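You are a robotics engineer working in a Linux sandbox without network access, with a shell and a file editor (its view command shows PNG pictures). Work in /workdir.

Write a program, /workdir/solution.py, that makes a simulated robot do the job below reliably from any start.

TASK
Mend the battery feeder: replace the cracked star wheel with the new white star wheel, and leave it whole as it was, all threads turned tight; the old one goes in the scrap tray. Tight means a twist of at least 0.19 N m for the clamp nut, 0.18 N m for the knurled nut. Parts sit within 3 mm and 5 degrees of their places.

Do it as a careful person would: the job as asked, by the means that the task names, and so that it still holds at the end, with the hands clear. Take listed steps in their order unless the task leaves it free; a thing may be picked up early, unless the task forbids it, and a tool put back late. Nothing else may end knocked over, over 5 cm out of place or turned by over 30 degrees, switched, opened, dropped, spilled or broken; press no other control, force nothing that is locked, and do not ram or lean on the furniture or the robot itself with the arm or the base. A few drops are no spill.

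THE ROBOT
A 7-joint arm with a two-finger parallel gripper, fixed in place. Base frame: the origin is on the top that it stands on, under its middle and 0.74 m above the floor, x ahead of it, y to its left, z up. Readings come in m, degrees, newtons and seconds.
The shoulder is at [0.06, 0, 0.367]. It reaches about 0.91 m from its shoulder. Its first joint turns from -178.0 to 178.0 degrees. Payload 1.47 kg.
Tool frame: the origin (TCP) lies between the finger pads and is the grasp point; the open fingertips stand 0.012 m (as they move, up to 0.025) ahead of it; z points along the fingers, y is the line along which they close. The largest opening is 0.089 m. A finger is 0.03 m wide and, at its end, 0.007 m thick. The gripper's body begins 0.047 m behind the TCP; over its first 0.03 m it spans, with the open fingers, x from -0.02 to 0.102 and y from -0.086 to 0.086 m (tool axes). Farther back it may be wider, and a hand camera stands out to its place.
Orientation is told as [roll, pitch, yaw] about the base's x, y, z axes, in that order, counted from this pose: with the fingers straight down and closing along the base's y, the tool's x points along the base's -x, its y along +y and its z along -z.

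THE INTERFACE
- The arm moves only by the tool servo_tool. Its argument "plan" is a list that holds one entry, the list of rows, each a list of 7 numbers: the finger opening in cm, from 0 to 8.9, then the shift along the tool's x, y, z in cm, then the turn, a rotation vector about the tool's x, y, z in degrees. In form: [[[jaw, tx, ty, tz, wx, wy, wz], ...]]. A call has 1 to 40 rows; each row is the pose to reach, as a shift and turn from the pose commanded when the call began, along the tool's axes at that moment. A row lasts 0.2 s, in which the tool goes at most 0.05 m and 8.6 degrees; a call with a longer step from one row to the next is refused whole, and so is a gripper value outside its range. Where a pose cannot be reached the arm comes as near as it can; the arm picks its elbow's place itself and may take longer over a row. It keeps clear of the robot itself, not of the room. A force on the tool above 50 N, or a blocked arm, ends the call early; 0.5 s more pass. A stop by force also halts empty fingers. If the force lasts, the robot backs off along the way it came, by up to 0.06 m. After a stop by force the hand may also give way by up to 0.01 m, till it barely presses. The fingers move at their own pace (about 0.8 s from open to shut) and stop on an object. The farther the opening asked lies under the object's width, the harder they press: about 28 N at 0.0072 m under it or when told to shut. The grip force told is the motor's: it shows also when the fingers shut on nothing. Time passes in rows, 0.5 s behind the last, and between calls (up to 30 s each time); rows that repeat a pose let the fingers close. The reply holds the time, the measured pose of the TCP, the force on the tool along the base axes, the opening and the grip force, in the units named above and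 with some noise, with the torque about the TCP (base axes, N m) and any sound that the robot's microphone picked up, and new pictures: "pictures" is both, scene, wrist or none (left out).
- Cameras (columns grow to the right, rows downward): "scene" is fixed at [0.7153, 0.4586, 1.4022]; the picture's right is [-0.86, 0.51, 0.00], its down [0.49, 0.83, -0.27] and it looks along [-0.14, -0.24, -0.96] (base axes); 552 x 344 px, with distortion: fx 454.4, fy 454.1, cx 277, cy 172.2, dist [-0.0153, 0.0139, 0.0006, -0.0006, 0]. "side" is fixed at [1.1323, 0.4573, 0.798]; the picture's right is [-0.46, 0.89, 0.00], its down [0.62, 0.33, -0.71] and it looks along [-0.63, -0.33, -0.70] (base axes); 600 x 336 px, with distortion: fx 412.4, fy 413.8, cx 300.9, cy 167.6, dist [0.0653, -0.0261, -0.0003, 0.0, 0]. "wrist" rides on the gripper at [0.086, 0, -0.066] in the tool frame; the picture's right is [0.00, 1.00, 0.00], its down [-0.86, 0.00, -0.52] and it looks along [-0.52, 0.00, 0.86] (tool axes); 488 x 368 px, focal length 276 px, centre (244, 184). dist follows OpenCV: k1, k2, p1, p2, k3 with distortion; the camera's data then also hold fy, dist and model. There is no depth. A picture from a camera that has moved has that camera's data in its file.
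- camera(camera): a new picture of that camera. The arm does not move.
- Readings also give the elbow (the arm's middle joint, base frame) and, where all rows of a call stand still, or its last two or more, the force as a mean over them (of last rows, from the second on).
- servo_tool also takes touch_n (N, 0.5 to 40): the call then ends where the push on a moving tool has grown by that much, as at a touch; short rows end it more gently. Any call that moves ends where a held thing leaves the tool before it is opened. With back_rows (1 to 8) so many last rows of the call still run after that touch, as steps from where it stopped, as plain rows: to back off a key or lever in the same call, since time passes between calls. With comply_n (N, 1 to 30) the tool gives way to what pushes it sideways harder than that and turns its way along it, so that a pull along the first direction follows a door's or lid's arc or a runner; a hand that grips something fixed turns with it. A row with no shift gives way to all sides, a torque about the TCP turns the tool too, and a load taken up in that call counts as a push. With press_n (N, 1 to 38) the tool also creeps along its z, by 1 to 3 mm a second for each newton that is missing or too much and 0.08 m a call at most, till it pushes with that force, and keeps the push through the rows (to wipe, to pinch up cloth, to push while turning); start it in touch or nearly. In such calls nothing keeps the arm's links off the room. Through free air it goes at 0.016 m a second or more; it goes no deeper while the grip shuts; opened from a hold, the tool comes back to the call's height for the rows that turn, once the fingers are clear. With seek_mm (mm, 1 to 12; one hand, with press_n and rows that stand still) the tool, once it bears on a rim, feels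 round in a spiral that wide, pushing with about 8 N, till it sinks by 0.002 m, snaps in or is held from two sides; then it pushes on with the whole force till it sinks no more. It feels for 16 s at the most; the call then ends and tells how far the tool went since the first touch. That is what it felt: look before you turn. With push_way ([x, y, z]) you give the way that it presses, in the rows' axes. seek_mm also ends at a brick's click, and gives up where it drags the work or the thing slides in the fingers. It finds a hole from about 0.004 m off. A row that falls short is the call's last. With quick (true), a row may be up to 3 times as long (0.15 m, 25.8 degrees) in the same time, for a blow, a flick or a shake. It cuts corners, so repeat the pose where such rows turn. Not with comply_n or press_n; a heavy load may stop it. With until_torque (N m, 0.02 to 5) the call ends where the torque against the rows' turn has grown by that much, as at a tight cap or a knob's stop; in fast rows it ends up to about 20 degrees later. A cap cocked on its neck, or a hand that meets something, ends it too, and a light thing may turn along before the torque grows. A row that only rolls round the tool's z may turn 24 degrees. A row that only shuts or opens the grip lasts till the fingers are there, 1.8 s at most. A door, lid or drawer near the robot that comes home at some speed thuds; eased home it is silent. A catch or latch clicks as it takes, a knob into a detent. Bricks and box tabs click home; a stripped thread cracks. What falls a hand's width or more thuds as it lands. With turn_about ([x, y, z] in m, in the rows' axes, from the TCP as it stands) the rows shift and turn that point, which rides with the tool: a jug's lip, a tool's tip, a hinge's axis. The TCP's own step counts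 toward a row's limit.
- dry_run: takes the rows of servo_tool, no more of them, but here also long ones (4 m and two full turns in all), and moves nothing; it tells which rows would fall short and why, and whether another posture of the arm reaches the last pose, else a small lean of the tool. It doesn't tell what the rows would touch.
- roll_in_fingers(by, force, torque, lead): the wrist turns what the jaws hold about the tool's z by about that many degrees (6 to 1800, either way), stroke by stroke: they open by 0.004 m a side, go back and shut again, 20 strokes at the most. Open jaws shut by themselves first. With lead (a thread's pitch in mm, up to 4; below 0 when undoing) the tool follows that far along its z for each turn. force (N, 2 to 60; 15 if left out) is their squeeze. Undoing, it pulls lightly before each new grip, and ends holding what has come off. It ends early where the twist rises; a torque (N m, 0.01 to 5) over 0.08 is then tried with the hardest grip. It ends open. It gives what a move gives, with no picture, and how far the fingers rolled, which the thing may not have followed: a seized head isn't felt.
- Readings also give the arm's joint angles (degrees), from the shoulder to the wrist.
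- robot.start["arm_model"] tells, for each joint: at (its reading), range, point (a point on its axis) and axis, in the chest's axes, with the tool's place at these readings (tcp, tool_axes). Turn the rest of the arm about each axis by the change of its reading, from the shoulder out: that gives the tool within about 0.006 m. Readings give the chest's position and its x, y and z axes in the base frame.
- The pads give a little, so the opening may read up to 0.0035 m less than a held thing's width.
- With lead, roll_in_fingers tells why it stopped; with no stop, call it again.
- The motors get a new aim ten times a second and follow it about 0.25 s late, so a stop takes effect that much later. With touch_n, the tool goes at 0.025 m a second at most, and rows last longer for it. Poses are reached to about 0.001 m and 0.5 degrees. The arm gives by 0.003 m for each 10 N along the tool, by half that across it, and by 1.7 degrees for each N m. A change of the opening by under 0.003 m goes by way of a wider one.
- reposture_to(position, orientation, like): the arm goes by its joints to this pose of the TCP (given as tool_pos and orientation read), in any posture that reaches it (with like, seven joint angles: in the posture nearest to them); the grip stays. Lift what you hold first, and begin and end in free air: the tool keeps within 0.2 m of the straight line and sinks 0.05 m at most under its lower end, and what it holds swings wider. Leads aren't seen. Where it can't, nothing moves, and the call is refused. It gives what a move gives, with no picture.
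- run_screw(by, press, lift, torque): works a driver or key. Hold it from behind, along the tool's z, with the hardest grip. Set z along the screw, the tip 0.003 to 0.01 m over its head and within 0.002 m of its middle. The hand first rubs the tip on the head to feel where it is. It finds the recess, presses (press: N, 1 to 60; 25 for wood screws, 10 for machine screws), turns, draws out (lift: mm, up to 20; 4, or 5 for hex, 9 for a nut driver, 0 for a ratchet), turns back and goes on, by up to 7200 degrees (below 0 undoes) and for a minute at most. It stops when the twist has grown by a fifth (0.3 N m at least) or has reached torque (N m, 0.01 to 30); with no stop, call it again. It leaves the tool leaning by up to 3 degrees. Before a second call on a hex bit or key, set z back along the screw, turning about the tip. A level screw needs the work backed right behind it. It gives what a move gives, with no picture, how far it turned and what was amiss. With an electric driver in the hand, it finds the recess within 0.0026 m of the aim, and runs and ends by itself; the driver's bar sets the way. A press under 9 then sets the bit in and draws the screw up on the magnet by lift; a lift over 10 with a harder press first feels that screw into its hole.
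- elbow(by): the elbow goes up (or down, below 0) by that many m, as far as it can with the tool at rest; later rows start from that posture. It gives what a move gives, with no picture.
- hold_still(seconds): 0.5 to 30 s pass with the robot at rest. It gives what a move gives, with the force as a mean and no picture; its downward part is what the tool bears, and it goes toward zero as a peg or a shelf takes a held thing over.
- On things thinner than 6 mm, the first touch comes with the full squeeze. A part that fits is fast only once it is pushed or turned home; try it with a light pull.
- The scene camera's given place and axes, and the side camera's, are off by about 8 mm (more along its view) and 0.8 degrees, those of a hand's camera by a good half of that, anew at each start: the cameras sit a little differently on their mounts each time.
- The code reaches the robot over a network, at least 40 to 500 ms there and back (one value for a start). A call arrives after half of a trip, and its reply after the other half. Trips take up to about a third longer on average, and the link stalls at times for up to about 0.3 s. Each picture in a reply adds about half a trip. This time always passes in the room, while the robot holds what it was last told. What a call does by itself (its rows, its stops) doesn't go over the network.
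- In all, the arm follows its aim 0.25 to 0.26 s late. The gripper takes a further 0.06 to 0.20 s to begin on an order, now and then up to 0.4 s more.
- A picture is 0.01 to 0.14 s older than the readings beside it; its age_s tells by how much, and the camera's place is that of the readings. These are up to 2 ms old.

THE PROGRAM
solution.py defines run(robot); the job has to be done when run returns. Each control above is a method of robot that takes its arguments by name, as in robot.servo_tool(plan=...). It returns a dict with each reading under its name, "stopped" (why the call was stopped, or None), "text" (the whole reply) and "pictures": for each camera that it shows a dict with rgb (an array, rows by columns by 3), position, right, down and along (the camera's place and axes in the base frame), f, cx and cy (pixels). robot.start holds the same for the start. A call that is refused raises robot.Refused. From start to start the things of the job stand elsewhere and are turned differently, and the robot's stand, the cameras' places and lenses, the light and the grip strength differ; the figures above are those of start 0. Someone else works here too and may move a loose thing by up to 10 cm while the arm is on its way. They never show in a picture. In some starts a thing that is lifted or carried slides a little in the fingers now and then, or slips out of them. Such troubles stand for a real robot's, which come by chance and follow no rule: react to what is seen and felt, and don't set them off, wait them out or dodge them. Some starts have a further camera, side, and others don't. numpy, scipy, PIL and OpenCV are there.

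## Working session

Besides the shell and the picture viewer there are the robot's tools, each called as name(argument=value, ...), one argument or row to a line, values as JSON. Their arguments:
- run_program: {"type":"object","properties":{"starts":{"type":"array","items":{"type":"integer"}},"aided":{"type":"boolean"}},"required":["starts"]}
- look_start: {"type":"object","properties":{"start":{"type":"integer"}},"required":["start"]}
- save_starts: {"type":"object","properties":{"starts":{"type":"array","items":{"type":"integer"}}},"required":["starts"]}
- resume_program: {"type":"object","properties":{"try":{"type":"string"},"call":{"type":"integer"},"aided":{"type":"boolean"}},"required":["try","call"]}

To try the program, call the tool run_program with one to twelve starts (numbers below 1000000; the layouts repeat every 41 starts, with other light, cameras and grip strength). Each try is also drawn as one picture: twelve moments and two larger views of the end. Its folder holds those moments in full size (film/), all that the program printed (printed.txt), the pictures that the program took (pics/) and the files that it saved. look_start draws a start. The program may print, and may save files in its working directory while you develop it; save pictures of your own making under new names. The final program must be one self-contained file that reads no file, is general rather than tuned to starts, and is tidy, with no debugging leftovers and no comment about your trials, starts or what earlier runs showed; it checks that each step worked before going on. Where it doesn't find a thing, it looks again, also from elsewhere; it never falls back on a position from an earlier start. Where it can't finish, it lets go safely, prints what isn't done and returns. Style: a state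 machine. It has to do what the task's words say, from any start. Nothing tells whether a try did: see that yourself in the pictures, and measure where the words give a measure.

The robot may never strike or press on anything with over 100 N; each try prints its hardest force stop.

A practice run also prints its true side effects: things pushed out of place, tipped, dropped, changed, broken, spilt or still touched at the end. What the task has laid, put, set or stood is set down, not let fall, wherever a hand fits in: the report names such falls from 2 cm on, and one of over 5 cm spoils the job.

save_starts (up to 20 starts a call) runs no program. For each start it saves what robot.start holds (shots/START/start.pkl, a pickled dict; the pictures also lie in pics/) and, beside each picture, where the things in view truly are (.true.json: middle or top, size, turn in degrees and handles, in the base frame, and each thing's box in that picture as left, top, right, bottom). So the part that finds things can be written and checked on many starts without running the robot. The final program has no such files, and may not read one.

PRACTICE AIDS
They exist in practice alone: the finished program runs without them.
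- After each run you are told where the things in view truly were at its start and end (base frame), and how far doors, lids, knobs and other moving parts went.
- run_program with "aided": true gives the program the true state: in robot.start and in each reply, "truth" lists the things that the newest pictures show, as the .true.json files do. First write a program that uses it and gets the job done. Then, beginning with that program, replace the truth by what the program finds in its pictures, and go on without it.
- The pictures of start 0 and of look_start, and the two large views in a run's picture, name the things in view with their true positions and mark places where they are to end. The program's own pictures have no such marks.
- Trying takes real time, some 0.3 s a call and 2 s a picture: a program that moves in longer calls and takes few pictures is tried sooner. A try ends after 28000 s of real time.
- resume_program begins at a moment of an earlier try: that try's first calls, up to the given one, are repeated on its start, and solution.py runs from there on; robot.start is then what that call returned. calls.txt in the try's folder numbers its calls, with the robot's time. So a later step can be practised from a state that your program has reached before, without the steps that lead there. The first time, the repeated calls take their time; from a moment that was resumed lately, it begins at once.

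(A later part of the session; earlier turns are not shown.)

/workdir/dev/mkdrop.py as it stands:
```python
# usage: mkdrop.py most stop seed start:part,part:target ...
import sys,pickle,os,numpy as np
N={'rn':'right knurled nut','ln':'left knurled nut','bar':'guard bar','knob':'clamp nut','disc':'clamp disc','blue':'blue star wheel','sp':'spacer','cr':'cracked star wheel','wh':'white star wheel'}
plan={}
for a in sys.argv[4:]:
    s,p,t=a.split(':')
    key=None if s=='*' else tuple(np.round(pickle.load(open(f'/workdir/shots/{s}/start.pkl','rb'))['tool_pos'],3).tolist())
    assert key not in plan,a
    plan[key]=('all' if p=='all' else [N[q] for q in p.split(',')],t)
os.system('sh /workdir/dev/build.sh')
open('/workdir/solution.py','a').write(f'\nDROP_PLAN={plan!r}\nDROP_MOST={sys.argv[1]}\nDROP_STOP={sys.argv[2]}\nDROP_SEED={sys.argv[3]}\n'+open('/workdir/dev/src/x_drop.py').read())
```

```bash
cd /workdir && cat dev/src/d_arm.py dev/src/e_bench.py
```

```text
# ---------------------------------------------------------------- the arm

class Trouble(Exception):
    """A step did not work out."""


class Arm:
    """Moves the tool. Every move starts from the measured pose, so errors do not add up."""

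    def __init__(self, robot):
        self.robot, self.reading = robot, robot.start
        self.jaw = WIDEST
        self.mount = None

    @property
    def tool(self):
        turn = Rotation.from_euler("xyz", self.reading["orientation"], degrees=True)
        return pose(self.reading["tool_pos"], turn.as_rotvec(degrees=True)) @ DOWN

    @property
    def joints(self):
        return np.array(self.reading["joint angles"])

    @property
    def width(self):
        return self.reading["width"]

    @property
    def twist(self):
        return self.reading["wrist_torque"][2]

    @property
    def stopped(self):
        return self.reading["stopped"]

    def send(self, steps, **options):
        """Run rows of shift (m) and turn along the tool's axes."""
        rows = [[100 * self.jaw, *(100 * np.asarray(step[:3])), *step[3:]] for step in steps]
        self.reading = self.robot.servo_tool(plan=[np.array(rows, float).tolist()], **options)

    def move(self, goal, step=0.04, **options):
        """Go straight to a nearby pose, by rows of this length."""
        change = inverse(self.tool) @ goal
        whole = np.r_[change[:3, 3], turn_of(change)]
        count = min(39, int(max(np.linalg.norm(whole[:3]) / step, np.linalg.norm(whole[3:]) / 8)) + 1)
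        self.send([whole * k / count for k in range(1, count + 1)] + [whole], **options)

    def sweep(self, goal):
        """The poses of forearm and tool in the course of a swing to the goal."""
        return [arm_frames(joints) for joints in np.linspace(self.joints, posture(goal), 30)]

    def swing(self, goal, like=None, halvings=2):
        """Go by the joints to a pose, which also brings the elbow back up; if refused, go in stages."""
        like = posture(goal) if like is None else like
        turn = Rotation.from_matrix((goal @ DOWN)[:3, :3]).as_euler("xyz", degrees=True)
        try:
            self.reading = self.robot.reposture_to(position=goal[:3, 3].tolist(), orientation=turn.tolist(),
                                                   like=like.tolist())
        except self.robot.Refused:
            if not halvings:
                raise
            halfway = (self.joints + like) / 2
            self.swing(arm_frames(halfway)[1], halfway, halvings - 1)
            if not self.stopped:
                self.swing(goal, like, halvings - 1)

    def raise_elbow(self):
        """Bring the elbow back up if rolling the tool has swung it aside."""
        if abs(self.joints[2]) > 35:
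            with suppress(self.robot.Refused):
                self.reading = self.robot.elbow(by=0.2)

    def roll(self, angle, advance=0.0, wait=0, rate=23.5, **options):
        """Turn about the tool's axis while advancing along it, after some rows at rest."""
        count = int(abs(angle) / rate) + 1
        self.send([np.zeros(6)] * wait + [np.array([0, 0, advance, 0, 0, angle]) * k / count
                                          for k in range(1, count + 1)], **options)

    def rest(self, rows=2, **options):
        self.send([np.zeros(6)] * rows, **options)

    def set_jaw(self, opening):
        self.jaw = opening
        self.rest(1)

    def look(self):
        """A picture from the hand camera, with the arm at rest."""
        self.rest(pictures="wrist")
        view = View(self.reading["pictures"]["wrist"], self.tool, self.width)
        if self.mount is not None:
            view.set_mount(self.mount)
        return view


# ---------------------------------------------------------------- the workbench

class Bench:
    """The table's surface, the feeder's pose and the place of every thing that is not held.

    Maps lie in the feeder's frame, turned so that +y is the back, where the leaflet leans.
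    """
    CELL = 3 * MM
    HALF = 200
    LEAFLET_SLOPE, LEAFLET_TOP = 2.0, 0.275
    OVERHANG = 0.025    # a wheel may come this much nearer to the table's edge than to a thing

    def __init__(self, feeder, views):
        self.feeder = feeder
        self.local = level_grid((0, 0), self.HALF * self.CELL, self.CELL)
        beyond = (np.abs(self.local) - (0.125, 0.075)).max(2)
        beside = (beyond > 0.015) & (beyond < 0.06)
        self.table, self.seen = np.zeros((2, *beyond.shape), bool)
        tints = []
        for view in views:
            colours, shown = view.flatten(self.to_base(self.local), 0.0)
            tinted = tint(cv2.GaussianBlur(colours, (0, 0), 0.9))
            tints.append(np.median(tinted[beside & shown], 0))
            self.table |= shown & (np.abs(tinted - tints[-1]) < (0.45, 0.05, 0.07)).all(2)
            self.seen |= shown
        self.table_tint = np.median(tints, 0)
        self.table = self.opened(self.table, 3)
        if np.percentile(self.local[self.table][:, 1], (2, 98)).sum() < 0:
            self.feeder = feeder @ upright(0, 0, 0, 180)
            self.table, self.seen = np.flip([self.table, self.seen], (1, 2)).copy()
        self.places = {part: self.feeder @ part.seat for part in TAKE_OFF}
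        self.fitted = set(TAKE_OFF)
        self.spots = {}
        self.fixtures = np.zeros(self.table.shape, np.float32)

    def map_fixtures(self):
        """Take what stands unexplained behind the feeder for the leaflet, and add the stand."""
        known = self.relief(self.things()) > 0
        self.table |= self.grown(known, 0.009) > 0
        behind = self.opened(self.seen & ~self.table & (self.local[..., 1] > 0.1), 11)
        _, labels, stats, _ = cv2.connectedComponentsWithStats(behind.astype(np.uint8))
        behind &= stats[labels, cv2.CC_STAT_AREA] * self.CELL ** 2 > 0.025
        depth = np.zeros(self.table.shape, np.float32)
        for row in range(1, len(depth)):
            depth[row] = (depth[row - 1] + self.CELL) * behind[row]
        leaflet = cv2.dilate(depth, np.ones((1, 15), np.uint8)) * self.LEAFLET_SLOPE
        self.fixtures = np.maximum(np.minimum(leaflet, self.LEAFLET_TOP), self.relief([(STAND, np.eye(4))]))

    @staticmethod
    def opened(image, cells):
        """The map without what is narrower than so many cells."""
        square = np.ones((cells, cells), np.uint8)
        return cv2.morphologyEx(image.astype(np.float32), cv2.MORPH_OPEN, square).astype(image.dtype)

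    def grown(self, image, by):
        return widened(image.astype(np.float32), round(by / self.CELL))

    def to_base(self, places):
        return places @ self.feeder[:2, :2].T + self.feeder[:2, 3]

    def cells(self, points):
        """Column and row of points of the base frame."""
        local = (points[..., :2] - self.feeder[:2, 3]) @ self.feeder[:2, :2]
        return np.clip(np.round(local / self.CELL).astype(np.int32) + self.HALF, 0, 2 * self.HALF)

    def read(self, image, points):
        cells = self.cells(points)
        return image[cells[..., 1], cells[..., 0]]

    def things(self, without=None):
        """Shape and pose of the feeder's frame and of every thing at rest."""
        return [(FRAME, self.feeder)] + [(thing.shape, place) for thing, place in self.places.items()
                                         if thing is not without]

    def relief(self, things):
        heights = np.zeros(self.table.shape, np.float32)
        rims = [apply(place, solid.corners) for shape, place in things for solid in shape if not solid.hole]
        for rim in sorted(rims, key=lambda points: points[:, 2].max()):
            cv2.fillPoly(heights, [cv2.convexHull(self.cells(rim))], float(rim[:, 2].max()))
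        return heights

    def heights(self, without=None):
        return np.maximum(self.fixtures, self.relief(self.things(without)))

    def on_stud(self, part, place):
        return gap(place, self.feeder @ part.seat) < 8 * MM and place[2, 3] > part.seat[2, 3] - 5 * MM

    def at_seat(self, part, place):
        seat = self.feeder @ part.seat
        return gap(place, seat) < 2.2 * MM and -3.5 * MM < place[2, 3] - seat[2, 3] < 2.5 * MM and lean_of(place) < 4

    def in_tray(self, place):
        return np.abs(apply(inverse(self.places[TRAY]), place[:3, 3])).max() < 0.05 and place[2, 3] < 0.02

    @staticmethod
    def on_table(place):
        return abs(place[2, 3]) < 3 * MM and lean_of(place) < 4

    # ------------------------------------------------------------ seeing

    def coloured(self, thing, colours):
        seen = tint(colours) - self.table_tint
        return ((seen > thing.colour[:, 0]) & (seen < thing.colour[:, 1])).all(-1)

    def stands_out(self, thing, colours):
        """Which colours are the thing's, and not those of the table or of a shadow on it."""
        light, red, blue = np.moveaxis(tint(colours) - self.table_tint, -1, 0)
        return self.coloured(thing, colours) & ((np.abs(blue - red) > 0.055) | (light < -0.85))

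    def has_colour(self, view, thing, solid, place):
        pixels = view.project(apply(place, np.c_[0.75 * solid.points, np.full(len(solid.points), solid.top)]))
        shown = view.shows(pixels)
        return shown.mean() > 0.3 and self.coloured(thing, view.sample(pixels[shown])).mean() > 0.5

    def spot(self, view, thing, centre, radius, z=0.0):
        """The pose of a thing that stands upright at this height near the centre, or None."""
        shape, others, reaches = thing.shape, self.things(thing), REACHES
        if thing is TRAY:
            shape, reaches = TRAY_BLOCK, (24, 16, 8) + REACHES
            view = view.flooded(self.coloured(TRAY, view.smooth))
        taken = [place for other, place in self.places.items()
                 if TRAY not in (thing, other) and other is not thing and abs(place[2, 3] - z) < 5 * MM]

        def measure(start):
            return fit([view], shape, lambda v: start @ upright(v[0], v[1], 0, v[2]), (0.003, 0.003, 6),
                       others, reaches)

        best, least = None, 0.5
        for start in scan(view, shape[0], z, centre, radius, thing.yaws(), 6,
                          lambda colours: self.coloured(thing, colours)):
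            if least > 0.75 or any(gap(start, place) < 0.012 for place in taken):
                continue
            if self.has_colour(view, thing, shape[0], start):
                best, least = max((best, least), measure(start), key=SUPPORT)
        if best is None:
            return None
        if thing is BAR:
            return max((measure(best @ upright(x * MM, 0)) for x in range(-15, 16, 3)), key=SUPPORT)[0]
        if shape is WHEEL_SHAPE:
            return max((best, best @ upright(0, 0, 0, 45)),
                       key=lambda place: Trace(view, WHEEL_SHAPE[2:], place, (), 2).support(place))
        return best

    def suspects(self, view, part, centre):
        """Places where the view shows the part's colour, or a nut's brass, and no known thing explains it."""
        floor = self.opened(self.relief(self.things(part)), 7)
        points = np.dstack([self.to_base(self.local), floor + part.middle[2]])
        near = np.linalg.norm(points[..., :2] - centre, axis=2) < 0.26
        table = near & ~self.opened(~self.table, 49) & (self.fixtures == 0)
        found = []
        for thing, size in [(part, part.radius)] + [(DISC, 7 * MM)] * bool(part.pitch):
            mask = self.stands_out(thing, view.smooth) * view.clear
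            covers = [view.silhouette(apply(place, solid.corners))
                      for shape, place in self.things(part) for solid in shape]
            for cover in [cover for cover in covers if (mask & cover).sum() > 0.4 * (view.clear & cover).sum()]:
                mask[widened(cover, 4) > 0] = 0
            share = (view.sample(view.project(points), mask) * table).astype(np.float32)
            share = cv2.GaussianBlur(share, (0, 0), size / 2 / self.CELL)
            found += [(points[peak], share[peak] - 2 * np.linalg.norm(points[peak][:2] - centre))
                      for peak in islice(peaks_of(share, 0.2, int(2 * part.radius / self.CELL)), 2)]
        return [point for point, _ in sorted(found, key=SUPPORT, reverse=True)]

    def locate(self, views, part, centre):
        """The pose of a part that lies anyhow near the centre, or None."""
        flat = level_grid(centre, 2 * part.radius, part.radius / 12)
        levels = centre[2] + np.arange(-0.025, 0.025, part.radius / 10)
        places = np.vstack([np.dstack([flat, np.full(flat.shape[:2], z)]) for z in levels if z > 0])
        free = places[..., 2] > self.read(self.opened(self.heights(part), 7), places)
        classes = partial(self.stands_out, part), partial(self.coloured, DISC)
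        guesses = []
        for attitude, *scores in zip(part.attitudes(),
                                     *(likeness(view, part, centre, places, classes) for view in views)):
            score = np.mean(scores, 0) * free
            guesses.append((shifted(attitude, places.reshape(-1, 3)[score.argmax()]), score.max()))
        best, least, others = None, 1.0, self.things(part)
        for guess, score in sorted(guesses, key=SUPPORT)[-8:]:
            middle = guess @ pose(part.middle)
            place, _ = fit(views, part.shape, lambda v: middle @ pose(v[:3], v[3:]) @ pose(-part.middle),
                           [0.1 * part.radius] * 3 + [4] * 3, others, REACHES if part.small else (12, 8, 6) + REACHES)
            support = np.mean([Trace(view, part.shape, place, others, 1.5).support(place) for view in views])
            if score > 0.35 and support > 0.5 and score + support > least:
                best, least = place, score + support
        return best

    def seated(self, view, part):
        """The part's pose if the view shows it on its seat, else None."""
        seat, others = self.feeder @ part.seat, self.things(part)
        starts = [seat @ upright(0, 0, 0, yaw) for yaw in (part.yaws()[::2] if part.pitch else [0])]
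        place, support = max((fit([view], part.shape, lambda v: start @ upright(*v),
                                  (0.4 * MM, 0.4 * MM, 2 * MM, 4), others) for start in starts),
                             key=SUPPORT)
        return place if support > 0.45 and self.at_seat(part, place) else None

    def held(self, view, part, in_hand):
        """The part's pose in the tool's frame as the view shows it, or None."""
        pad = fingertip(part.span) - 5 * MM

        def measure(guess, spread):
            def place_of(v):
                return view.tool @ pose(v[:3] + (0, 0, pad), (v[3], v[4], 0)) @ pose((0, 0, -pad)) \
                    @ guess @ upright(0, 0, 0, v[5])
            place, support = fit([view], part.shape, place_of, spread)
            return inverse(view.tool) @ place, support

        loose = (3 * MM, 0.7 * MM, 3 * MM, 0.7, 6, 6)
        spins = part.yaws()[::2] if part.pitch else [0]
        best, support = max((measure(in_hand @ upright(0, 0, 0, spin), loose) for spin in spins), key=SUPPORT)
        steady, firm = measure(in_hand @ upright(0, 0, 0, yaw_of(inverse(in_hand) @ best)),
                               (1.5 * MM, 0.5 * MM, 0.2 * MM, 0.2, 0.3, 3))
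        if firm > max(0.5, support - 0.04):
            return steady
        if support < 0.65:
            for x, z, tilt in product((0, -5 * MM, 5 * MM), (0, 4 * MM, 8 * MM), (0, -12, 12, -24, 24, -36, 36)):
                guess = pose((x, 0, z + pad), (0, tilt, 0)) @ pose((0, 0, -pad)) @ in_hand
                best, support = max((best, support), measure(guess, loose), key=SUPPORT)
                if support > 0.75:
                    break
        return best if support > 0.55 else None

    def note(self, thing, place):
        """Record a thing's place, with the turn nearest to the one that it had."""
        if thing in self.places and thing.period:
            turn = yaw_of(self.places[thing]) - yaw_of(place)
            place = place @ upright(0, 0, 0, thing.period * round(turn / thing.period))
        self.places[thing] = place

    def feeder_in(self, view, held=()):
        """The feeder's pose as this view shows it, which takes out the arm's own error there."""
        others = self.things()[1:] + list(held)
        return fit([view], FRAME, lambda v: self.feeder @ upright(v[0], v[1], 0, v[2]),
                   (0.15 * MM, 0.15 * MM, 0.05), others, (2, 1.5))[0]

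    # ------------------------------------------------------------ planning

    def effort(self, tool, width, maps):
        """How awkward a pose of the tool is; infinite if it cannot be taken."""
        def clearances(points):
            return np.array([np.min(points[:, 2] - self.read(heights, points)) for heights in maps])

        close, wide = clearances(apply(tool, hand_points(width)))
        if close < -1 * MM:
            return np.inf
        joints = posture(tool)
        bend, twist, wrist = joints[3], abs(joints[4]), abs(joints[6])
        if not 36 < bend < 174 or twist > 60 or wrist > 160:
            return np.inf
        if clearances(apply(arm_frames(joints)[0], FOREARM)).min() < 5 * MM:
            return np.inf
        strain = max(0.0, 60 - bend) / 15 + max(0.0, bend - 167) / 5 + (twist / 50) ** 2 + (wrist / 160) ** 4
        return strain + 2.0 * (wide < -1 * MM)

    def maps(self, without=None):
        """Height maps with a narrow and with a wide berth."""
        heights = self.heights(without)
        return self.grown(heights, 0.003), self.grown(heights, 0.009)

    def ceiling(self, points):
        """The heights that points have to keep in passing; the arm itself goes round its stand's pole."""
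        return np.clip(self.read(self.grown(self.heights(), 0.018), points), 0.04, self.LEAFLET_TOP) + 0.018

    def block(self, place, radius):
        """Keep clear of a place where something unknown was felt."""
        self.table &= np.linalg.norm(self.to_base(self.local) - place[:2, 3], axis=2) > min(radius, 0.07)

    def has_spot(self, part):
        """Whether a place is reserved for the part and nothing has come to stand on it."""
        return part in self.spots and not self.read(self.relief(self.things(part)),
                                                    apply(self.spots[part], part.hull)).any()

    def choose_spot(self, part):
        """Reserve a free place on the table, near the part's seat, where the hand has room."""
        self.spots.pop(part, None)
        things = self.things(part) + [(other.shape, spot) for other, spot in self.spots.items()]
        heights = np.maximum(self.fixtures, self.relief(things))
        free, firm = (cv2.distanceTransform(mask.astype(np.uint8), cv2.DIST_L2, 5) * self.CELL
                      for mask in (heights == 0, self.table))
        room = np.minimum(free, firm + self.OVERHANG * (part.shape is WHEEL_SHAPE))
        places = self.to_base(self.local[::3, ::3].reshape(-1, 2))
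        stretch = np.abs(np.linalg.norm(places - SHOULDER[:2], axis=1) - 0.475)
        way = np.linalg.norm(places - (self.feeder @ part.seat)[:2, 3], axis=1)
        options = []
        for yaw in yaw_of(self.feeder) + (np.arange(0, 180, 30) if part is BAR else np.zeros(1)):
            if part is BAR:
                spine = np.outer(np.linspace(-0.1, 0.1, 9), upright(0, 0, 0, yaw)[:2, 0])
                spare = self.read(room, places[:, None] + spine).min(1) - 0.024
            else:
                spare = self.read(room, places) - part.radius
            cost = way + 6 * np.maximum(0, 0.035 - spare) + 3 * np.maximum(0, stretch - 0.2)
            options += [(cost[k], *places[k], yaw) for k in np.flatnonzero((spare > 0.012) & (stretch < 0.26))]
        maps = self.grown(heights, 0.009), self.grown(heights, 0.021)
        grips = [part.grip(turn) for turn in range(0, 360, 180 if part is BAR else 45)]
        best, least = None, np.inf
        for cost, x, y, yaw in sorted(options):
            if cost >= least:
                break
            spot = upright(x, y, 0, yaw)
            share = np.mean([self.effort(spot @ grip, part.opening, maps) < 3 for grip in grips])
            cost += 0.4 * max(0.0, 0.375 - share)
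            if share and cost < least:
                best, least = spot, cost
        if best is None:
            raise Trouble(f"there is no room to put the {part.name} down")
        self.spots[part] = best
```

```bash
cd /workdir && cat dev/src/a_geometry.py dev/src/b_parts.py
```

```text
"""Mend the battery feeder: strip it, scrap the cracked star wheel, rebuild it with the white one.

The hand camera is calibrated on the feeder. Every part is measured by fitting its edges to a
picture, both before it is gripped and while it is held. A state machine drives the steps.
Lengths are in m and angles in degrees. A pose is a 4 x 4 matrix.
"""
from collections import Counter
from contextlib import suppress
from copy import copy
from enum import Enum, auto
from functools import cache, partial
from itertools import islice, product
from operator import itemgetter

import cv2
import numpy as np
from scipy.spatial.transform import Rotation

MM = 0.001
UP = np.array([0.0, 0.0, 1.0])


# ---------------------------------------------------------------- poses

def pose(place=(0, 0, 0), turn=(0, 0, 0)):
    """The pose with this origin and this rotation vector."""
    result = np.eye(4)
    result[:3, :3] = Rotation.from_rotvec(turn, degrees=True).as_matrix()
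    result[:3, 3] = place
    return result


def upright(x, y, z=0.0, yaw=0.0):
    return pose((x, y, z), (0, 0, yaw))


def inverse(frame):
    return np.linalg.inv(frame)


def apply(frame, points):
    return np.asarray(points, float) @ frame[:3, :3].T + frame[:3, 3]


def shifted(frame, by):
    """The pose moved along the base axes."""
    return pose(by) @ frame


def turn_of(frame):
    return Rotation.from_matrix(frame[:3, :3]).as_rotvec(degrees=True)


def bearing(vector):
    return float(np.degrees(np.arctan2(vector[1], vector[0])))


def yaw_of(frame):
    return bearing(frame[:3, 0])


def lean_of(frame):
    return float(np.degrees(np.arccos(np.clip(frame[2, 2], -1, 1))))


def wrap(angle, period=360.0):
    return (angle + period / 2) % period - period / 2


def gap(one, other):
    """Level distance between the origins of two poses."""
    return float(np.linalg.norm(one[:2, 3] - other[:2, 3]))


# ---------------------------------------------------------------- shapes

def ring(radius, lobes=0, depth=0.0, count=72):
    """A round outline; with lobes, one that dips by depth between them."""
    angle = np.linspace(0, 2 * np.pi, count, endpoint=False)
    reach = radius - depth * (1 - np.cos(lobes * angle)) / 2
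    return np.stack([reach * np.cos(angle), reach * np.sin(angle)], 1)


def box(length, width):
    return np.array([[1, -1], [1, 1], [-1, 1], [-1, -1]]) * [length / 2, width / 2]


def star(tip, corner, floor, half):
    """A wheel with eight straight pockets, the first one on the x axis."""
    sector = np.array([[corner, -half, 0], [floor, -half, 0], [floor, half, 0], [corner, half, 0],
                       [tip * np.cos(np.pi / 8), tip * np.sin(np.pi / 8), 0]])
    return np.vstack([apply(upright(0, 0, 0, 45 * k), sector)[:, :2] for k in range(8)])


class Solid:
    """An upright prism, or a hole of that shape. Sizes are given in mm.

    Its edges are looked for in pictures if it is traced; if it is plain, only its silhouette is.
    """
    CELL = 0.5 * MM

    def __init__(self, outline, foot, top, at=(0, 0), hole=False, step=2.0, traced=True, plain=False):
        self.outline = (outline + at) * MM
        self.foot, self.top = foot * MM, top * MM
        self.corners = np.array([(*corner, z) for z in (self.foot, self.top) for corner in self.outline])
        self.hole, self.step, self.traced, self.plain = hole, step, traced, plain
        points, normals = [], []
        for start, end in zip(self.outline, np.roll(self.outline, -1, 0)):
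            length = np.linalg.norm(end - start)
            count = max(1, round(length / (step * MM)))
            along = (end - start) / length
            points += [start + along * length * (k + 0.5) / count for k in range(count)]
            normals += [[along[1], -along[0]]] * count
        self.points, self.normals = np.array(points), np.array(normals) * (-1 if hole else 1)
        self.origin = self.outline.min(0) - 6 * MM
        size = ((self.outline.max(0) - self.origin + 6 * MM) / self.CELL).astype(int)
        inside = np.zeros(size[::-1], np.uint8)
        cells = np.round((self.outline - self.origin) / self.CELL * 16).astype(np.int32)
        cv2.fillPoly(inside, [cells], 1, shift=4)
        self.depth = self.CELL * (cv2.distanceTransform(inside, cv2.DIST_L2, 5)
                                  - cv2.distanceTransform(1 - inside, cv2.DIST_L2, 5))

    def covers(self, xy, margin=0.0):
        cell = np.round((xy - self.origin) / self.CELL).astype(int)
        column = np.clip(cell[..., 0], 0, self.depth.shape[1] - 1)
        row = np.clip(cell[..., 1], 0, self.depth.shape[0] - 1)
        return self.depth[row, column] > -margin

    def hides(self, points, eye, margin):
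        """Which of the points lie behind this solid, as seen from the eye."""
        levels = np.linspace(self.foot, self.top, 2 + int((self.top - self.foot) / (3 * MM)))
        ray = eye - points
        share = (levels - points[:, 2:]) / (ray[:, 2:] + 1e-9)
        crossing = points[:, None, :2] + share[..., None] * ray[:, None, :2]
        ahead = (share > 0) & (share < 1) & (np.abs(levels - points[:, 2:]) > 1.5 * MM)
        return (self.covers(crossing, margin) & ahead).any(1)

    def edges(self, eye, focal):
        """Points, tangents and weights of the rims that show clearly from the eye."""
        near, far = (self.top, self.foot) if eye[2] > self.top else (self.foot, self.top)
        sight = eye - np.c_[self.points, np.full(len(self.points), near)]
        distance = np.linalg.norm(sight, axis=1)
        wall = (sight[:, :2] * self.normals).sum(1) * (self.top - self.foot) * focal / distance ** 2
        tangents = np.c_[-self.normals[:, 1], self.normals[:, 0], np.zeros(len(wall))]
        rims = [(near, wall < 0.5, 1.0), (near, wall > 3, 0.4), (far, wall > 3, 0.4)]
        if self.hole:
            rims = [(near, np.isfinite(wall), 0.4)]
        if self.plain:
            rims = [(near, wall <= 0, 1.0), (far, wall > 0, 1.0)]
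        return np.vstack([np.c_[self.points, np.full(len(wall), z), tangents,
                                np.full(len(wall), weight)][shown] for z, shown, weight in rims])


def mounted(solid, frame):
    """The solid, moved to a pose that is only shifted."""
    return Solid(solid.outline / MM, (solid.foot + frame[2, 3]) / MM, (solid.top + frame[2, 3]) / MM,
                 frame[:2, 3] / MM, step=solid.step, traced=solid.traced)


def hidden(points, eye, shape, frame, margin):
    """Which points of the base frame a shape at this pose hides from the eye."""
    local = inverse(frame)
    points, eye = apply(local, points), apply(local, eye)
    result = np.zeros(len(points), bool)
    for solid in shape:
        if not solid.hole:
            result |= solid.hides(points, eye, margin)
    return result


# ---------------------------------------------------------------- the feeder and its parts

class Thing:
    """A loose thing. Its frame lies at the middle of its foot.

    colour: bounds on its lightness, redness and blueness as against the table's;
    period: the turn after which it fits the same again (0 if it is round).
    """

    def __init__(self, name, shape, colour, period):
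        self.name, self.shape, self.colour, self.period = name, shape, np.array(colour), period
        self.radius = float(np.linalg.norm(shape[0].outline, axis=1).max())

    def yaws(self):
        """Enough turns to try when looking for its outline."""
        period = 45 if self.shape is WHEEL_SHAPE else self.period or 1
        return np.arange(0, period, np.clip(np.degrees(3 * MM / self.radius), 2.5, 6))


class Part(Thing):
    """A part of the feeder. Sizes are given in mm.

    seat: its place (x, z) on the feeder; span: its width between the fingers; tips: how far
    over its foot the fingertips go; pitch: the pitch of its thread, if it has one.
    """

    def __init__(self, name, shape, colour, period, seat, span, tips, pitch=0.0):
        super().__init__(name, shape, colour, period)
        self.span, self.tips, self.pitch = span * MM, tips * MM, pitch * MM
        self.seat = upright(seat[0] * MM, 0, seat[1] * MM)
        self.stud_top = (135 if seat[1] > 100 else 98) * MM
        self.opening = self.span + 14 * MM
        self.hull = np.array([(*point, z) for solid in shape if not solid.hole
                              for point in solid.points[::3] for z in (solid.foot, solid.top)])
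        self.middle = self.hull[:, 2].max() / 2 * UP
        self.small = self.radius < 0.05

    def attitudes(self):
        """The ways in which it may lie after a fall, as poses with its middle at the origin."""
        most = 180 if self.pitch else 90 if self.small else 30
        spins = self.yaws()[::4 if self.pitch else 2]
        for lean in range(0, most + 1, 15):
            count = max(1, round(16 * np.sin(np.radians(lean))))
            for way, spin in product(np.arange(count) * 360 / count, spins):
                tipped = pose(turn=apply(upright(0, 0, 0, way), (0, lean, 0)))
                yield tipped @ pose(-self.middle, (0, 0, spin))

    def grip(self, yaw, tilt=0.0):
        """The tool's pose in the part's frame when it holds the part."""
        sine, cosine = np.sin(np.radians(tilt)), np.cos(np.radians(tilt))
        z = self.tips + fingertip(self.span) * cosine + 15 * MM * abs(sine)
        return upright(0, 0, 0, yaw) @ hand(10 * MM * sine, 0, z, 0, tilt)

    def pinch(self, point, yaw, tilt, slide=0.0):
        """The tool's pose with its fingertips just past a point, which lies slide off their middle."""
        return hand(*point, yaw, tilt) @ pose((slide, 0, 4 * MM - fingertip(self.span)))


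FRAME = [Solid(box(249.4, 149.4), 0, 12.5, step=3), Solid(ring(17, count=24), 12, 20, traced=False),
         Solid(box(12, 12), 20, 98, traced=False)]
FRAME += [Solid(ring(4.6, count=16), 12.5, 17.4, (x, y)) for x in (-112, 112) for y in (-62, 62)]
FRAME += [Solid(ring(radius, count=16), foot, top, (x, 0), traced=False)
          for x in (-102, 102) for radius, foot, top in ((9, 12, 115), (3, 115, 135))]

WHEEL_SHAPE = [Solid(star(64.9, 62.35, 48, 13.8), 0.3, 7.5), Solid(ring(17.6, count=48), 7.5, 22),
               Solid(box(12.6, 12.6), 0, 22, hole=True, step=1)]
NUT_SHAPE = [Solid(ring(13.95, 18, 0.63, 108), 8, 18.3), Solid(ring(7, count=24), 0, 8, traced=False)]
KNOB_SHAPE = [Solid(ring(18.6, 6, 3.7), 9.2, 21.3), Solid(ring(8, count=24), 0, 9, traced=False)]
DISC_SHAPE = [Solid(ring(21), 0.8, 9.6), Solid(ring(4.8, count=16), 0, 9.8, hole=True)]
SPACER_SHAPE = [Solid(ring(18.8), 1.2, 15.6), Solid(ring(9, count=24), 0, 15.6, hole=True)]
BAR_SHAPE = [Solid(box(235.8, 48), 0.3, 9.5, step=3)]
BAR_SHAPE += [Solid(ring(3.4, count=16), 0, 9.8, (x, 0), hole=True) for x in (-102, 102)]

TRAY_FLOOR = 4 * MM
TRAY_BLOCK = [Solid(box(199, 179), 0.5, 35, step=3, plain=True)]
TRAY_SHAPE = [Solid(box(200, 180), 0, 4)]
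TRAY_SHAPE += [Solid(box(*size), 0, 35, at) for side in (-1, 1)
               for size, at in (((200, 3), (0, side * 88.5)), ((3, 180), (side * 98.5, 0)))]

TAN = [(-0.9, 0.7), (-0.1, 0.2), (-0.6, -0.08)]
PALE = [(0.0, 2.0), (-0.25, 0.0), (0.03, 0.4)]
AZURE = [(-2.0, 1.0), (-2.0, -0.25), (0.35, 2.0)]
GOLD = [(-1.5, 1.0), (-0.15, 0.5), (-3.0, -0.35)]
BLACK = [(-4.0, -0.3), (-0.35, 0.1), (-0.1, 0.5)]
STEEL = [(-0.9, 2.0), (-0.35, 0.02), (-0.08, 0.5)]
RED = [(-2.5, 0.3), (0.35, 2.5), (-0.3, 0.6)]

TRAY = Thing("scrap tray", TRAY_SHAPE, RED, 180)
CRACKED = Part("cracked star wheel", WHEEL_SHAPE, TAN, 90, (0, 20), 36, 10)
WHITE = Part("white star wheel", WHEEL_SHAPE, PALE, 90, (0, 20), 36, 10)
SPACER = Part("spacer", SPACER_SHAPE, BLACK, 0, (0, 42), 38, 3)
BLUE = Part("blue star wheel", WHEEL_SHAPE, AZURE, 90, (0, 58), 36, 10)
DISC = Part("clamp disc", DISC_SHAPE, GOLD, 0, (0, 80), 42, 1.8)
KNOB = Part("clamp nut", KNOB_SHAPE, BLACK, 60, (0, 90.5), 36, 5, pitch=1.25)
BAR = Part("guard bar", BAR_SHAPE, GOLD, 180, (0, 115), 48, 1.2)
LEFT_NUT = Part("left knurled nut", NUT_SHAPE, STEEL, 20, (-102, 125), 28, 3.5, pitch=1.0)
RIGHT_NUT = Part("right knurled nut", NUT_SHAPE, STEEL, 20, (102, 125), 28, 3.5, pitch=1.0)

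TAKE_OFF = [RIGHT_NUT, LEFT_NUT, BAR, KNOB, DISC, BLUE, SPACER, CRACKED]
PUT_ON = [WHITE, SPACER, BLUE, DISC, KNOB, BAR, LEFT_NUT, RIGHT_NUT]
WHOLE_FEEDER = FRAME + [mounted(solid, part.seat) for part in TAKE_OFF for solid in part.shape
                        if not solid.hole and part in (BAR, BLUE, CRACKED)]
WHOLE_FEEDER += [Solid(ring(21, count=24), 42, 113, traced=False)]
WHOLE_FEEDER += [Solid(ring(14, count=24), 125, 144, (x, 0), traced=False) for x in (-102, 102)]


# ---------------------------------------------------------------- the robot's build

SHOULDER = np.array([0.06, 0.0, 0.367])
DOWN = np.diag([-1.0, 1.0, -1.0, 1.0])
LINKS = np.array([[0.0525, 0, 0.293], [-0.0775, 0, 0.3425], [-0.076, 0, 0.2468]])    # upper arm to TCP
WIDEST = 0.089
FOREARM = np.array([(x, y, z) for radius, z in ((30, 65), (55, 45), (72, 0), (72, -50), (72, -100), (72, -150))
                    for x, y in ring(radius, count=16)]) * MM                          # from the wrist joint
STAND = [Solid(box(300, 370), 0, 110, (0, 38)), Solid(ring(55), 0, 280, (60, 0)),
         Solid(ring(45), 0, 1000, (-90, 170))]


def fingertip(width):
    """How far the fingertips stand ahead of the TCP at this opening."""
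    return float(np.sqrt(0.055 ** 2 - (0.035465 - (0.0889 - width) / 2) ** 2) - 0.030039)


def finger_sections(width, side):
    """Corners of a finger's blade and of its links, in the tool's frame."""
    profiles = [[(0, 0), (8, 0), (16, 42), (0, 42)], [(0, 42), (24, 40), (55, 62), (5, 62)]]
    return [np.array([[x * MM, side * (width / 2 + out * MM), fingertip(width) - back * MM]
                      for x in (-15, 15) for out, back in profile]) for profile in profiles]


@cache
def hand_points(width):
    """Points on the underside of the fingers, the gripper's body, the camera and the wrist."""
    tip, half = fingertip(width) / MM, width / 2 / MM
    fingers = [(x, side * (half + out), tip - back) for x in (-15, -5, 5, 15) for side in (-1, 1)
               for out, back in ((1, 0), (8, 0), (13, 20), (24, 38), (34, 50), (44, 62))]
    body = [(x, y, -47) for x in range(-20, 41, 10) for y in range(-60, 61, 10)]
    camera = [(x, y, -47) for x in range(42, 103, 10) for y in range(-24, 25, 12)]
    wrist = [(x, y, -z) for z in (100, 150, 200) for x, y in ring(60, count=24)]
    return np.array(fingers + body + camera + wrist) * MM


def hand(x, y, z, yaw, tilt=0.0):
    """The tool pointing down, its camera opposite to yaw; tilt raises the camera's side."""
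    return upright(x, y, z, yaw) @ DOWN @ pose(turn=(0, tilt, 0))


def hand_yaw(tool):
    return bearing(tool[:3, 1]) - 90


def azimuth(place):
    return bearing(np.asarray(place)[:2] - SHOULDER[:2])


def wrist_angle(tool):
    """About what the last joint reads with the tool at this pose."""
    return wrap(azimuth(tool[:3, 3]) - hand_yaw(tool) - 180)


def hand_at(x, y, z, wrist):
    return hand(x, y, z, azimuth((x, y)) - 180 - wrist)


def polar(reach, swing):
    """The level place at this distance and bearing from the shoulder."""
    return apply(upright(*SHOULDER[:2], 0, swing), (reach, 0, 0))[:2]


def arm_frames(joints):
    """The poses of the forearm's end and of the tool at these joint angles."""
    frames = [pose(SHOULDER)]
    for link, axes, angles in zip(LINKS, ("ZYZ", "Y", "ZY"), (joints[:3], joints[3], joints[4:6])):
        turn = Rotation.from_euler(axes, angles, degrees=True).as_rotvec(degrees=True)
        frames.append(frames[-1] @ pose(turn=turn) @ pose(link))
    return frames[2], frames[3] @ upright(0, 0, 0, joints[6] + 180)


def posture(tool):
    """The joint angles that come nearest to this pose with the elbow straight up."""
    upper, fore = np.linalg.norm(LINKS[:2], axis=1)
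    slants = np.arctan2(LINKS[:2, 0], LINKS[:2, 2])
    along = tool[:3, 2]
    flange = tool[:3, 3] - LINKS[2, 2] * along - SHOULDER
    hinge = np.array([-flange[1], flange[0], 0])
    for _ in range(4):
        offset = np.cross(hinge, along)
        offset /= np.linalg.norm(offset)
        wrist = flange - LINKS[2, 0] * offset
        level, span = np.hypot(*wrist[:2]), np.linalg.norm(wrist)
        bend = np.arccos(np.clip((span ** 2 - upper ** 2 - fore ** 2) / (2 * upper * fore), -1, 1))
        lift = np.arctan2(level, wrist[2]) - np.arctan2(fore * np.sin(bend), upper + fore * np.cos(bend))
        pitch = lift + bend - slants[1]
        normal = np.array([-wrist[1], wrist[0], 0]) / level
        forearm = np.r_[np.sin(pitch) * wrist[:2] / level, np.cos(pitch)]
        hinge = np.cross(forearm, along)
        hinge = np.copysign(1, hinge @ normal) * hinge + 0.04 * normal
        hinge /= np.linalg.norm(hinge)

    def angle(start, end, axis):
        return np.arctan2(np.cross(start, end) @ axis, start @ end)

    return np.degrees([np.arctan2(wrist[1], wrist[0]), lift - slants[0], 0, pitch - lift + slants[0],
                       angle(normal, hinge, forearm), angle(forearm, along, hinge),
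                       angle(-offset, tool[:3, 0], along)])
```

```bash
cd /workdir && cat dev/src/c_vision.py
```

```text
# ---------------------------------------------------------------- pictures

SUPPORT = itemgetter(1)          # of what fit returns
REACHES = (4, 3, 2, 1.5, 1.5)    # pixels within which an edge is sought, pass by pass


def widened(image, by):
    """The greatest value within so many pixels of each pixel."""
    return cv2.dilate(image, cv2.getStructuringElement(cv2.MORPH_ELLIPSE, (2 * by + 1, 2 * by + 1)))


def peaks_of(image, least, apart):
    """Yield row and column of an image's peaks, the highest first."""
    image = image.copy()
    while image.max() > least:
        row, column = np.unravel_index(image.argmax(), image.shape)
        cv2.circle(image, (int(column), int(row)), apart, least - 1, -1)
        yield row, column


class View:
    """A picture with its camera. A hand camera's view knows the tool's pose and the opening."""

    def __init__(self, picture, tool=None, width=None):
        self.rgb = np.asarray(picture["rgb"], np.float32)
        self.smooth = cv2.GaussianBlur(self.rgb, (0, 0), 0.6)
        axes = np.array([picture["right"], picture["down"], picture["along"]]).T
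        self.given = pose(picture["position"], Rotation.from_matrix(axes).as_rotvec(degrees=True))
        self.focal = np.array([picture["f"], picture.get("fy", picture["f"])])
        self.centre = np.array([picture["cx"], picture["cy"]]) - 0.5
        self.distortion = picture.get("dist")
        self.tool, self.width = tool, width
        self.set_mount(np.eye(4), 18)

    def set_mount(self, mount, margin=3):
        """Correct the camera's pose, and mask the fingers with a margin in pixels."""
        self.camera = self.given @ mount
        self.clear = np.zeros(self.rgb.shape[:2], np.uint8)
        self.clear[3:-3, 3:-3] = 1
        if self.tool is None:
            return
        fingers = sum(self.silhouette(apply(self.tool, section))
                      for side in (-1, 1) for section in finger_sections(self.width, side))
        self.clear[widened(fingers, margin) > 0] = 0

    @property
    def eye(self):
        return self.camera[:3, 3]

    def project(self, points, camera=None):
        local = apply(inverse(self.camera if camera is None else camera), points)
        flat = np.clip(local[..., :2] / np.maximum(local[..., 2:], 1e-4), -3, 3)
        if self.distortion is not None:
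            k1, k2, p1, p2, k3 = self.distortion
            x, y = flat[..., 0], flat[..., 1]
            r2 = np.minimum(x * x + y * y, 1.0)
            gain = 1 + r2 * (k1 + r2 * (k2 + r2 * k3))
            flat = np.stack([x * gain + 2 * p1 * x * y + p2 * (r2 + 2 * x * x),
                             y * gain + p1 * (r2 + 2 * y * y) + 2 * p2 * x * y], -1)
        return flat * self.focal + self.centre

    def sample(self, pixels, image=None):
        grid = np.asarray(pixels, np.float32)
        grid = grid[:, None] if grid.ndim == 2 else grid
        values = cv2.remap(self.smooth if image is None else image, grid, None, cv2.INTER_LINEAR)
        return values[:, 0] if np.ndim(pixels) == 2 else values

    def shows(self, pixels):
        return self.sample(pixels, self.clear) > 0

    def flatten(self, grid, z):
        """The colours at a grid of level places, and which of them the picture shows."""
        pixels = self.project(np.dstack([grid, np.full(grid.shape[:2], z)]))
        return self.sample(pixels), self.shows(pixels)

    def silhouette(self, points):
        """The pixels within the hull of these points."""
        hull = cv2.convexHull(np.round(self.project(points)).astype(np.int32))
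        return cv2.fillConvexPoly(np.zeros_like(self.clear), hull, 1)

    def flooded(self, mask):
        """A copy in which the hull of the mask's biggest patch has one even colour."""
        count, labels, stats, _ = cv2.connectedComponentsWithStats(mask.astype(np.uint8) & self.clear)
        result = copy(self)
        if count > 1:
            patch = labels == 1 + stats[1:, cv2.CC_STAT_AREA].argmax()
            hull = cv2.convexHull(cv2.findNonZero(patch.astype(np.uint8)))
            flat = cv2.fillConvexPoly(self.rgb.copy(), hull, np.median(self.rgb[patch], 0).tolist())
            result.smooth = cv2.GaussianBlur(flat, (0, 0), 0.6)
        return result


class Trace:
    """The visible edges of a shape in one view, each paired with the picture's nearest edge."""

    def __init__(self, view, shape, frame, others, reach):
        eye = apply(inverse(frame), view.eye)
        rims = np.vstack([solid.edges(eye, view.focal[0]) for solid in shape if solid.traced])
        points = apply(frame, rims[:, :3])
        shown = view.shows(view.project(points)) & ~hidden(points, view.eye, shape, frame, -0.8 * MM)
        for other, place in others:
            shown &= ~hidden(points, view.eye, other, place, 1.5 * MM)
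        self.view, self.points, self.weight = view, rims[shown, :3], rims[shown, 6]
        self.seen = float(shown.mean())
        self.normal = self.target = np.zeros((0, 2))
        self.strength = np.zeros(0)
        if shown.any():
            self.match(frame, rims[shown, 3:6], reach)

    def match(self, frame, tangents, reach):
        pixels = self.view.project(apply(frame, self.points))
        along = self.view.project(apply(frame, self.points + 0.1 * MM * tangents)) - pixels
        along /= np.linalg.norm(along, axis=1, keepdims=True) + 1e-9
        self.normal = np.stack([along[:, 1], -along[:, 0]], 1)
        offsets = np.arange(-reach - 1, reach + 1.01, 0.5)
        line = pixels[:, None] + offsets[:, None] * self.normal[:, None]
        profile = sum(self.view.sample(line + k * along[:, None]) for k in (-1, 0, 1)) / 3
        slope = np.linalg.norm(profile[:, 2:] - profile[:, :-2], axis=2)
        slope /= np.linalg.norm(profile[:, 1:-1], axis=2) + 60
        before, here, after = slope[:, :-2], slope[:, 1:-1], slope[:, 2:]
        offsets = offsets[2:-2]
        peaks = np.where((here >= before) & (here > after), here, 0)
        best = (np.sqrt(peaks) * np.exp(-0.5 * (offsets / reach) ** 2)).argmax(1)
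        pick = np.arange(len(best)), best
        bend = np.maximum(2 * here[pick] - before[pick] - after[pick], 1e-6)
        offset = offsets[best] + np.clip(0.25 * (after[pick] - before[pick]) / bend, -0.5, 0.5)
        self.target = pixels + offset[:, None] * self.normal
        self.strength = peaks[pick] ** 2 / (peaks[pick] ** 2 + 0.035 ** 2)

    def misses(self, frame, camera=None):
        pixels = self.view.project(apply(frame, self.points), camera)
        return ((pixels - self.target) * self.normal).sum(1)

    def support(self, frame):
        """The share of the visible outline that lies on an edge in the picture."""
        if len(self.points) < 12:
            return 0.0
        near = np.exp(-0.5 * (self.misses(frame) / 0.9) ** 2)
        return float(np.average(near * self.strength, weights=self.weight))


def solve(misses, weights, start, spread, scale):
    """Robust least squares; spread tells how far each unknown is expected to be from zero."""
    values, spread = np.array(start, float), np.asarray(spread, float)
    steps = np.diag(spread) * 1e-3
    base = misses(values)
    slopes = np.stack([misses(values + step) - base for step in steps], 1) * 1e3
    change = np.zeros(len(values))
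    for _ in range(6):
        weight = weights / (1 + ((base + slopes @ change) / scale) ** 2) ** 2
        normal = slopes.T @ (slopes * weight[:, None]) + np.eye(len(values))
        change = -np.linalg.solve(normal, slopes.T @ (weight * base) + values / spread)
    return values + change * spread


def fit(views, shape, place_of, spread, others=(), reaches=REACHES):
    """Fit a shape whose pose is place_of(unknowns). Returns the pose and its support."""
    values = np.zeros(len(spread))
    for reach in reaches:
        traces = [Trace(view, shape, place_of(values), others, reach) for view in views]
        weights = np.concatenate([trace.weight * trace.strength for trace in traces])
        values = solve(lambda v: np.concatenate([trace.misses(place_of(v)) for trace in traces]),
                       weights, values, spread, 0.6 * reach)
    frame = place_of(values)
    return frame, max(trace.support(frame) for trace in traces)


def level_grid(centre, radius, cell):
    steps = np.arange(-round(radius / cell), round(radius / cell) + 1) * cell
    return np.dstack(np.meshgrid(centre[0] + steps, centre[1] + steps))


def layers(colours, shown, *classes):
    """The direction and clearness of edges in a picture, then which pixels fall in each class."""
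    colours = cv2.GaussianBlur(colours, (0, 0), 0.8)
    by_x, by_y = (cv2.Sobel(colours, -1, *order, scale=1 / 8) for order in ((1, 0), (0, 1)))
    xx, yy, xy = (by_x * by_x).sum(2), (by_y * by_y).sum(2), (by_x * by_y).sum(2)
    shown = cv2.erode(shown.astype(np.uint8), np.ones((5, 5), np.uint8))
    gain = shown / (xx + yy + (0.025 * (np.linalg.norm(colours, axis=2) + 60)) ** 2)
    members = [shown * (belongs(colours) - 0.5) for belongs in classes]
    return np.dstack([(xx - yy) * gain, 2 * xy * gain, *members]).astype(np.float32)


def edge_kernel(points, normals, half, depth):
    """A kernel for layers that answers to edges at these offsets from its middle."""
    kernel = np.zeros((2 * half + 1, 2 * half + 1, depth), np.float32)
    columns, rows = np.clip(np.round(points).astype(int).T + half, 0, 2 * half)
    double = 2 * np.arctan2(normals[:, 1], normals[:, 0])
    np.add.at(kernel[..., :2], (rows, columns), np.c_[np.cos(double), np.sin(double)] / max(1, len(points)))
    return kernel


def scan(view, solid, z, centre, radius, yaws, count, coloured):
    """The upright poses, with foot at z, where the solid's top best matches the picture.

    Edges along its rim count, and so does its colour, which coloured tells for each pixel.
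    """
    size = np.linalg.norm(solid.points, axis=1).max()
    cell = max(1.5 * MM, size / 36)
    half = int(size / cell) + 2
    grid = level_grid(centre, radius + half * cell, cell)
    fields = layers(*view.flatten(grid, z + solid.top), coloured)
    scores = []
    for yaw in yaws:
        turn = upright(0, 0, 0, yaw)[:2, :2].T
        rim = solid.points @ turn / cell
        kernel = edge_kernel(rim, solid.normals @ turn, half, 3)
        columns, rows = np.round(0.75 * rim).astype(int).T + half
        np.add.at(kernel, (rows, columns, 2), 1 / len(rim))
        scores.append(cv2.matchTemplate(fields, kernel, cv2.TM_CCORR))
    turns = np.argmax(scores, 0)
    return [upright(*grid[row + half, column + half], z, yaws[turns[row, column]])
            for row, column in islice(peaks_of(np.max(scores, 0), 0.2, 3), count)]


def likeness(view, part, centre, places, classes):
    """Yield, for each attitude of the part, how well the view agrees with its middle at each place.

    The two classes tell the colour of the part and that of a nut's boss.
    """
    half = 30
    pitch = 1.25 * part.radius * view.focal[0] / np.linalg.norm(view.eye - centre) / half
    origin = view.project(centre)
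    pixels = level_grid(origin, 80 * pitch, pitch)
    fields = layers(view.sample(pixels), view.shows(pixels), *classes)
    where = ((view.project(places) - origin) / pitch + 80 - half).astype(np.float32)
    for attitude in part.attitudes():
        frame = shifted(attitude, centre)
        trace = Trace(view, part.shape, frame, (), 1)
        kernel = edge_kernel((view.project(apply(frame, trace.points)) - origin) / pitch, trace.normal, half, 4)
        cover = np.zeros(kernel.shape[:2], np.uint8)
        from_above = apply(inverse(frame), view.eye)[2] > part.shape[0].foot
        for solid in part.shape[1::-1] if from_above else part.shape[:2]:
            rims = (view.project(apply(frame, solid.corners)) - origin) / pitch + half
            cv2.fillConvexPoly(cover, cv2.convexHull(np.round(rims).astype(np.int32)),
                               3 if part.pitch and solid is part.shape[1] else 2)
        around = (widened(cover, 4) > 0) & (cover == 0)
        for layer, weight in ((2, 0.7), (3, 2.0)):
            kernel[..., layer] = weight * (cover == layer) / np.count_nonzero(cover)
        kernel[around, 2] = -0.5 / around.sum()
        yield cv2.remap(cv2.matchTemplate(fields, kernel, cv2.TM_CCORR), where, None, cv2.INTER_LINEAR)


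def tint(colours):
    """Lightness, redness and blueness, on a scale where the light's own colour only adds."""
    red, green, blue = np.moveaxis(np.log(colours + 6), -1, 0)
    return np.stack([green, red - green, blue - green], -1)


def yellow(colours):
    red, green, blue = np.moveaxis(colours, -1, 0)
    return (green - blue > 0.45 * green + 8) & (green > 0.6 * red) & (red > green)


def yellow_bar(view):
    """The rough pose of the feeder under the biggest yellow bar in a view, or None."""
    cell = 4 * MM
    grid = level_grid(SHOULDER, 0.9, cell)
    colours, shown = view.flatten(grid, BAR.seat[2, 3] + BAR_SHAPE[0].top)
    count, labels, stats, _ = cv2.connectedComponentsWithStats((yellow(colours) & shown).astype(np.uint8))
    if count < 2:
        return None
    places = grid[labels == 1 + stats[1:, cv2.CC_STAT_AREA].argmax()]
    middle = places.mean(0)
    axes = np.linalg.svd(places - middle, full_matrices=False)[2]
    length, width = np.ptp((places - middle) @ axes.T, axis=0)
    if not (0.17 < length < 0.28 and 0.03 < width < 0.09):
        return None
    return upright(*middle, 0, bearing(axes[0]))


def sight_feeder(view, rough, radius):
    """The whole feeder's edges in a view that may be off by the radius, or None."""
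    starts = [rough]
    if radius:
        yaws = yaw_of(rough) + np.arange(-6, 7, 1.5)
        bars = scan(view, BAR_SHAPE[0], BAR.seat[2, 3], rough[:2, 3], radius, yaws, 4, yellow)
        starts = [bar @ inverse(BAR.seat) for bar in bars]
    for start in starts:
        frame, support = fit([view], WHOLE_FEEDER, lambda v: start @ pose(v[:3], v[3:]),
                             [0.01] * 3 + [2] * 3, reaches=(8, 6, 4, 3, 2, 1.5))
        if support > 0.68:
            return Trace(view, WHOLE_FEEDER, frame, (), 1.5)
    return None


def calibrate(sightings, feeder):
    """The camera's mount and the feeder's pose that agree with the edges matched in all views."""
    def misses(values):
        mount, place = pose(values[:3], values[3:6]), feeder @ upright(*values[6:8], 0, values[8])
        return np.concatenate([trace.misses(place, trace.view.given @ mount) for trace in sightings])

    weights = np.concatenate([trace.weight * trace.strength for trace in sightings])
    values = np.zeros(9)
    for scale in (100, 20, 4, 1.5):
        values = solve(misses, weights, values, [0.01] * 3 + [1] * 3 + [0.05, 0.05, 10], scale)
    return (pose(values[:3], values[3:6]), feeder @ upright(*values[6:8], 0, values[8]),
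            float(np.median(np.abs(misses(values)))))
```

```bash
cd /workdir && python3 dev/mkdrop.py 99 1 0 '*:all:table tray' && python3 -c "import solution" && tail -c 300 solution.py && cat dev/calls.py dev/rec.py dev/mont.py dev/ed.py
```

```text
, self.bench.places[self.part]) < 0.03])
    except Trouble:
        if DROP_STOP: return State.DONE
        raise
    return r
Job.search = _se
_choose = Job.choose
def _ch(self):
    if DROP_STOP == 1 and self.scrapped and not self.lost: return State.DONE
    return _choose(self)
Job.choose = _ch
import sys; sys.path.insert(0,'/workdir/dev')
from rec import *
L=log(sys.argv[1])
for i in range(int(sys.argv[2]),min(len(L),int(sys.argv[3])+1)):
    n,kw,r=L[i]
    if 'plan' not in kw: print(i,n,kw); continue
    p=kw['plan'][0]
    extra=[l for l in r['text'].split('\n') if ':' not in l or l.split(':')[0] not in ('time','tool_pos','orientation','contact_force','wrist_torque','width','finger_force','joint angles','elbow','chest position','chest axes','mean force',"joints allow a turn about the tool's z of")]
    print(i,len(p),np.round(p[-1],1).tolist(),r['time'],r['tool_pos'],r['orientation'],r['contact_force'],r['width'],[round(j) for j in r['joint angles']],round(r['elbow'][2],2),' '.join(extra)[:110])
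import pickle,cv2,numpy as np,glob,sys,os
def log(run):
    out=[]
    with open(f'/workdir/runs/{run}/log.pkl','rb') as f:
        while True:
            try: n,kw,r=pickle.load(f)
            except EOFError: return out
            for p in r['pictures'].values(): p['rgb']=cv2.imdecode(p['rgb'],-1)
            out.append((n,kw,r))
def runs(prefix): return sorted((os.path.basename(d) for d in glob.glob(f'/workdir/runs/{prefix}_start*')),key=lambda s:int(s.split('start')[1]))
def source(g,files='abcdef'):
    src=''.join(open(f).read() for f in sorted(glob.glob(f'/workdir/dev/src/[{files}]_*.py')))
    open('/tmp/src_all.py','w').write(src)
    exec(compile(src,'/tmp/src_all.py','exec'),g)
import sys,cv2,numpy as np
def mont(files,out,cols=2,scale=2.0):
    ims=[cv2.imread(f) if isinstance(f,str) else f for f in files]
    ims=[cv2.resize(i,None,fx=scale,fy=scale,interpolation=cv2.INTER_CUBIC) for i in ims]
    h=max(i.shape[0] for i in ims);w=max(i.shape[1] for i in ims)
    rows=(len(ims)+cols-1)//cols
    M=np.zeros((rows*h,cols*w,3),np.uint8)
    for k,i in enumerate(ims): M[k//cols*h:k//cols*h+i.shape[0],k%cols*w:k%cols*w+i.shape[1]]=i
    cv2.imwrite(out,M)
if __name__=='__main__':
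    mont(sys.argv[4:],sys.argv[1],int(sys.argv[2]),float(sys.argv[3]))
def edit(p,pairs):
    p='/workdir/dev/src/'+p
    s=open(p).read()
    for a,b in pairs:
        if isinstance(a,tuple):
            assert s.count(a[0])==1,(s.count(a[0]),a[0])
            i=s.index(a[0]); j=s.index(a[1],i) if a[1] else len(s); s=s[:i]+b+s[j:]
        else:
            assert s.count(a)==1,(s.count(a),a)
            s=s.replace(a,b)
    open(p,'w').write(s)
```

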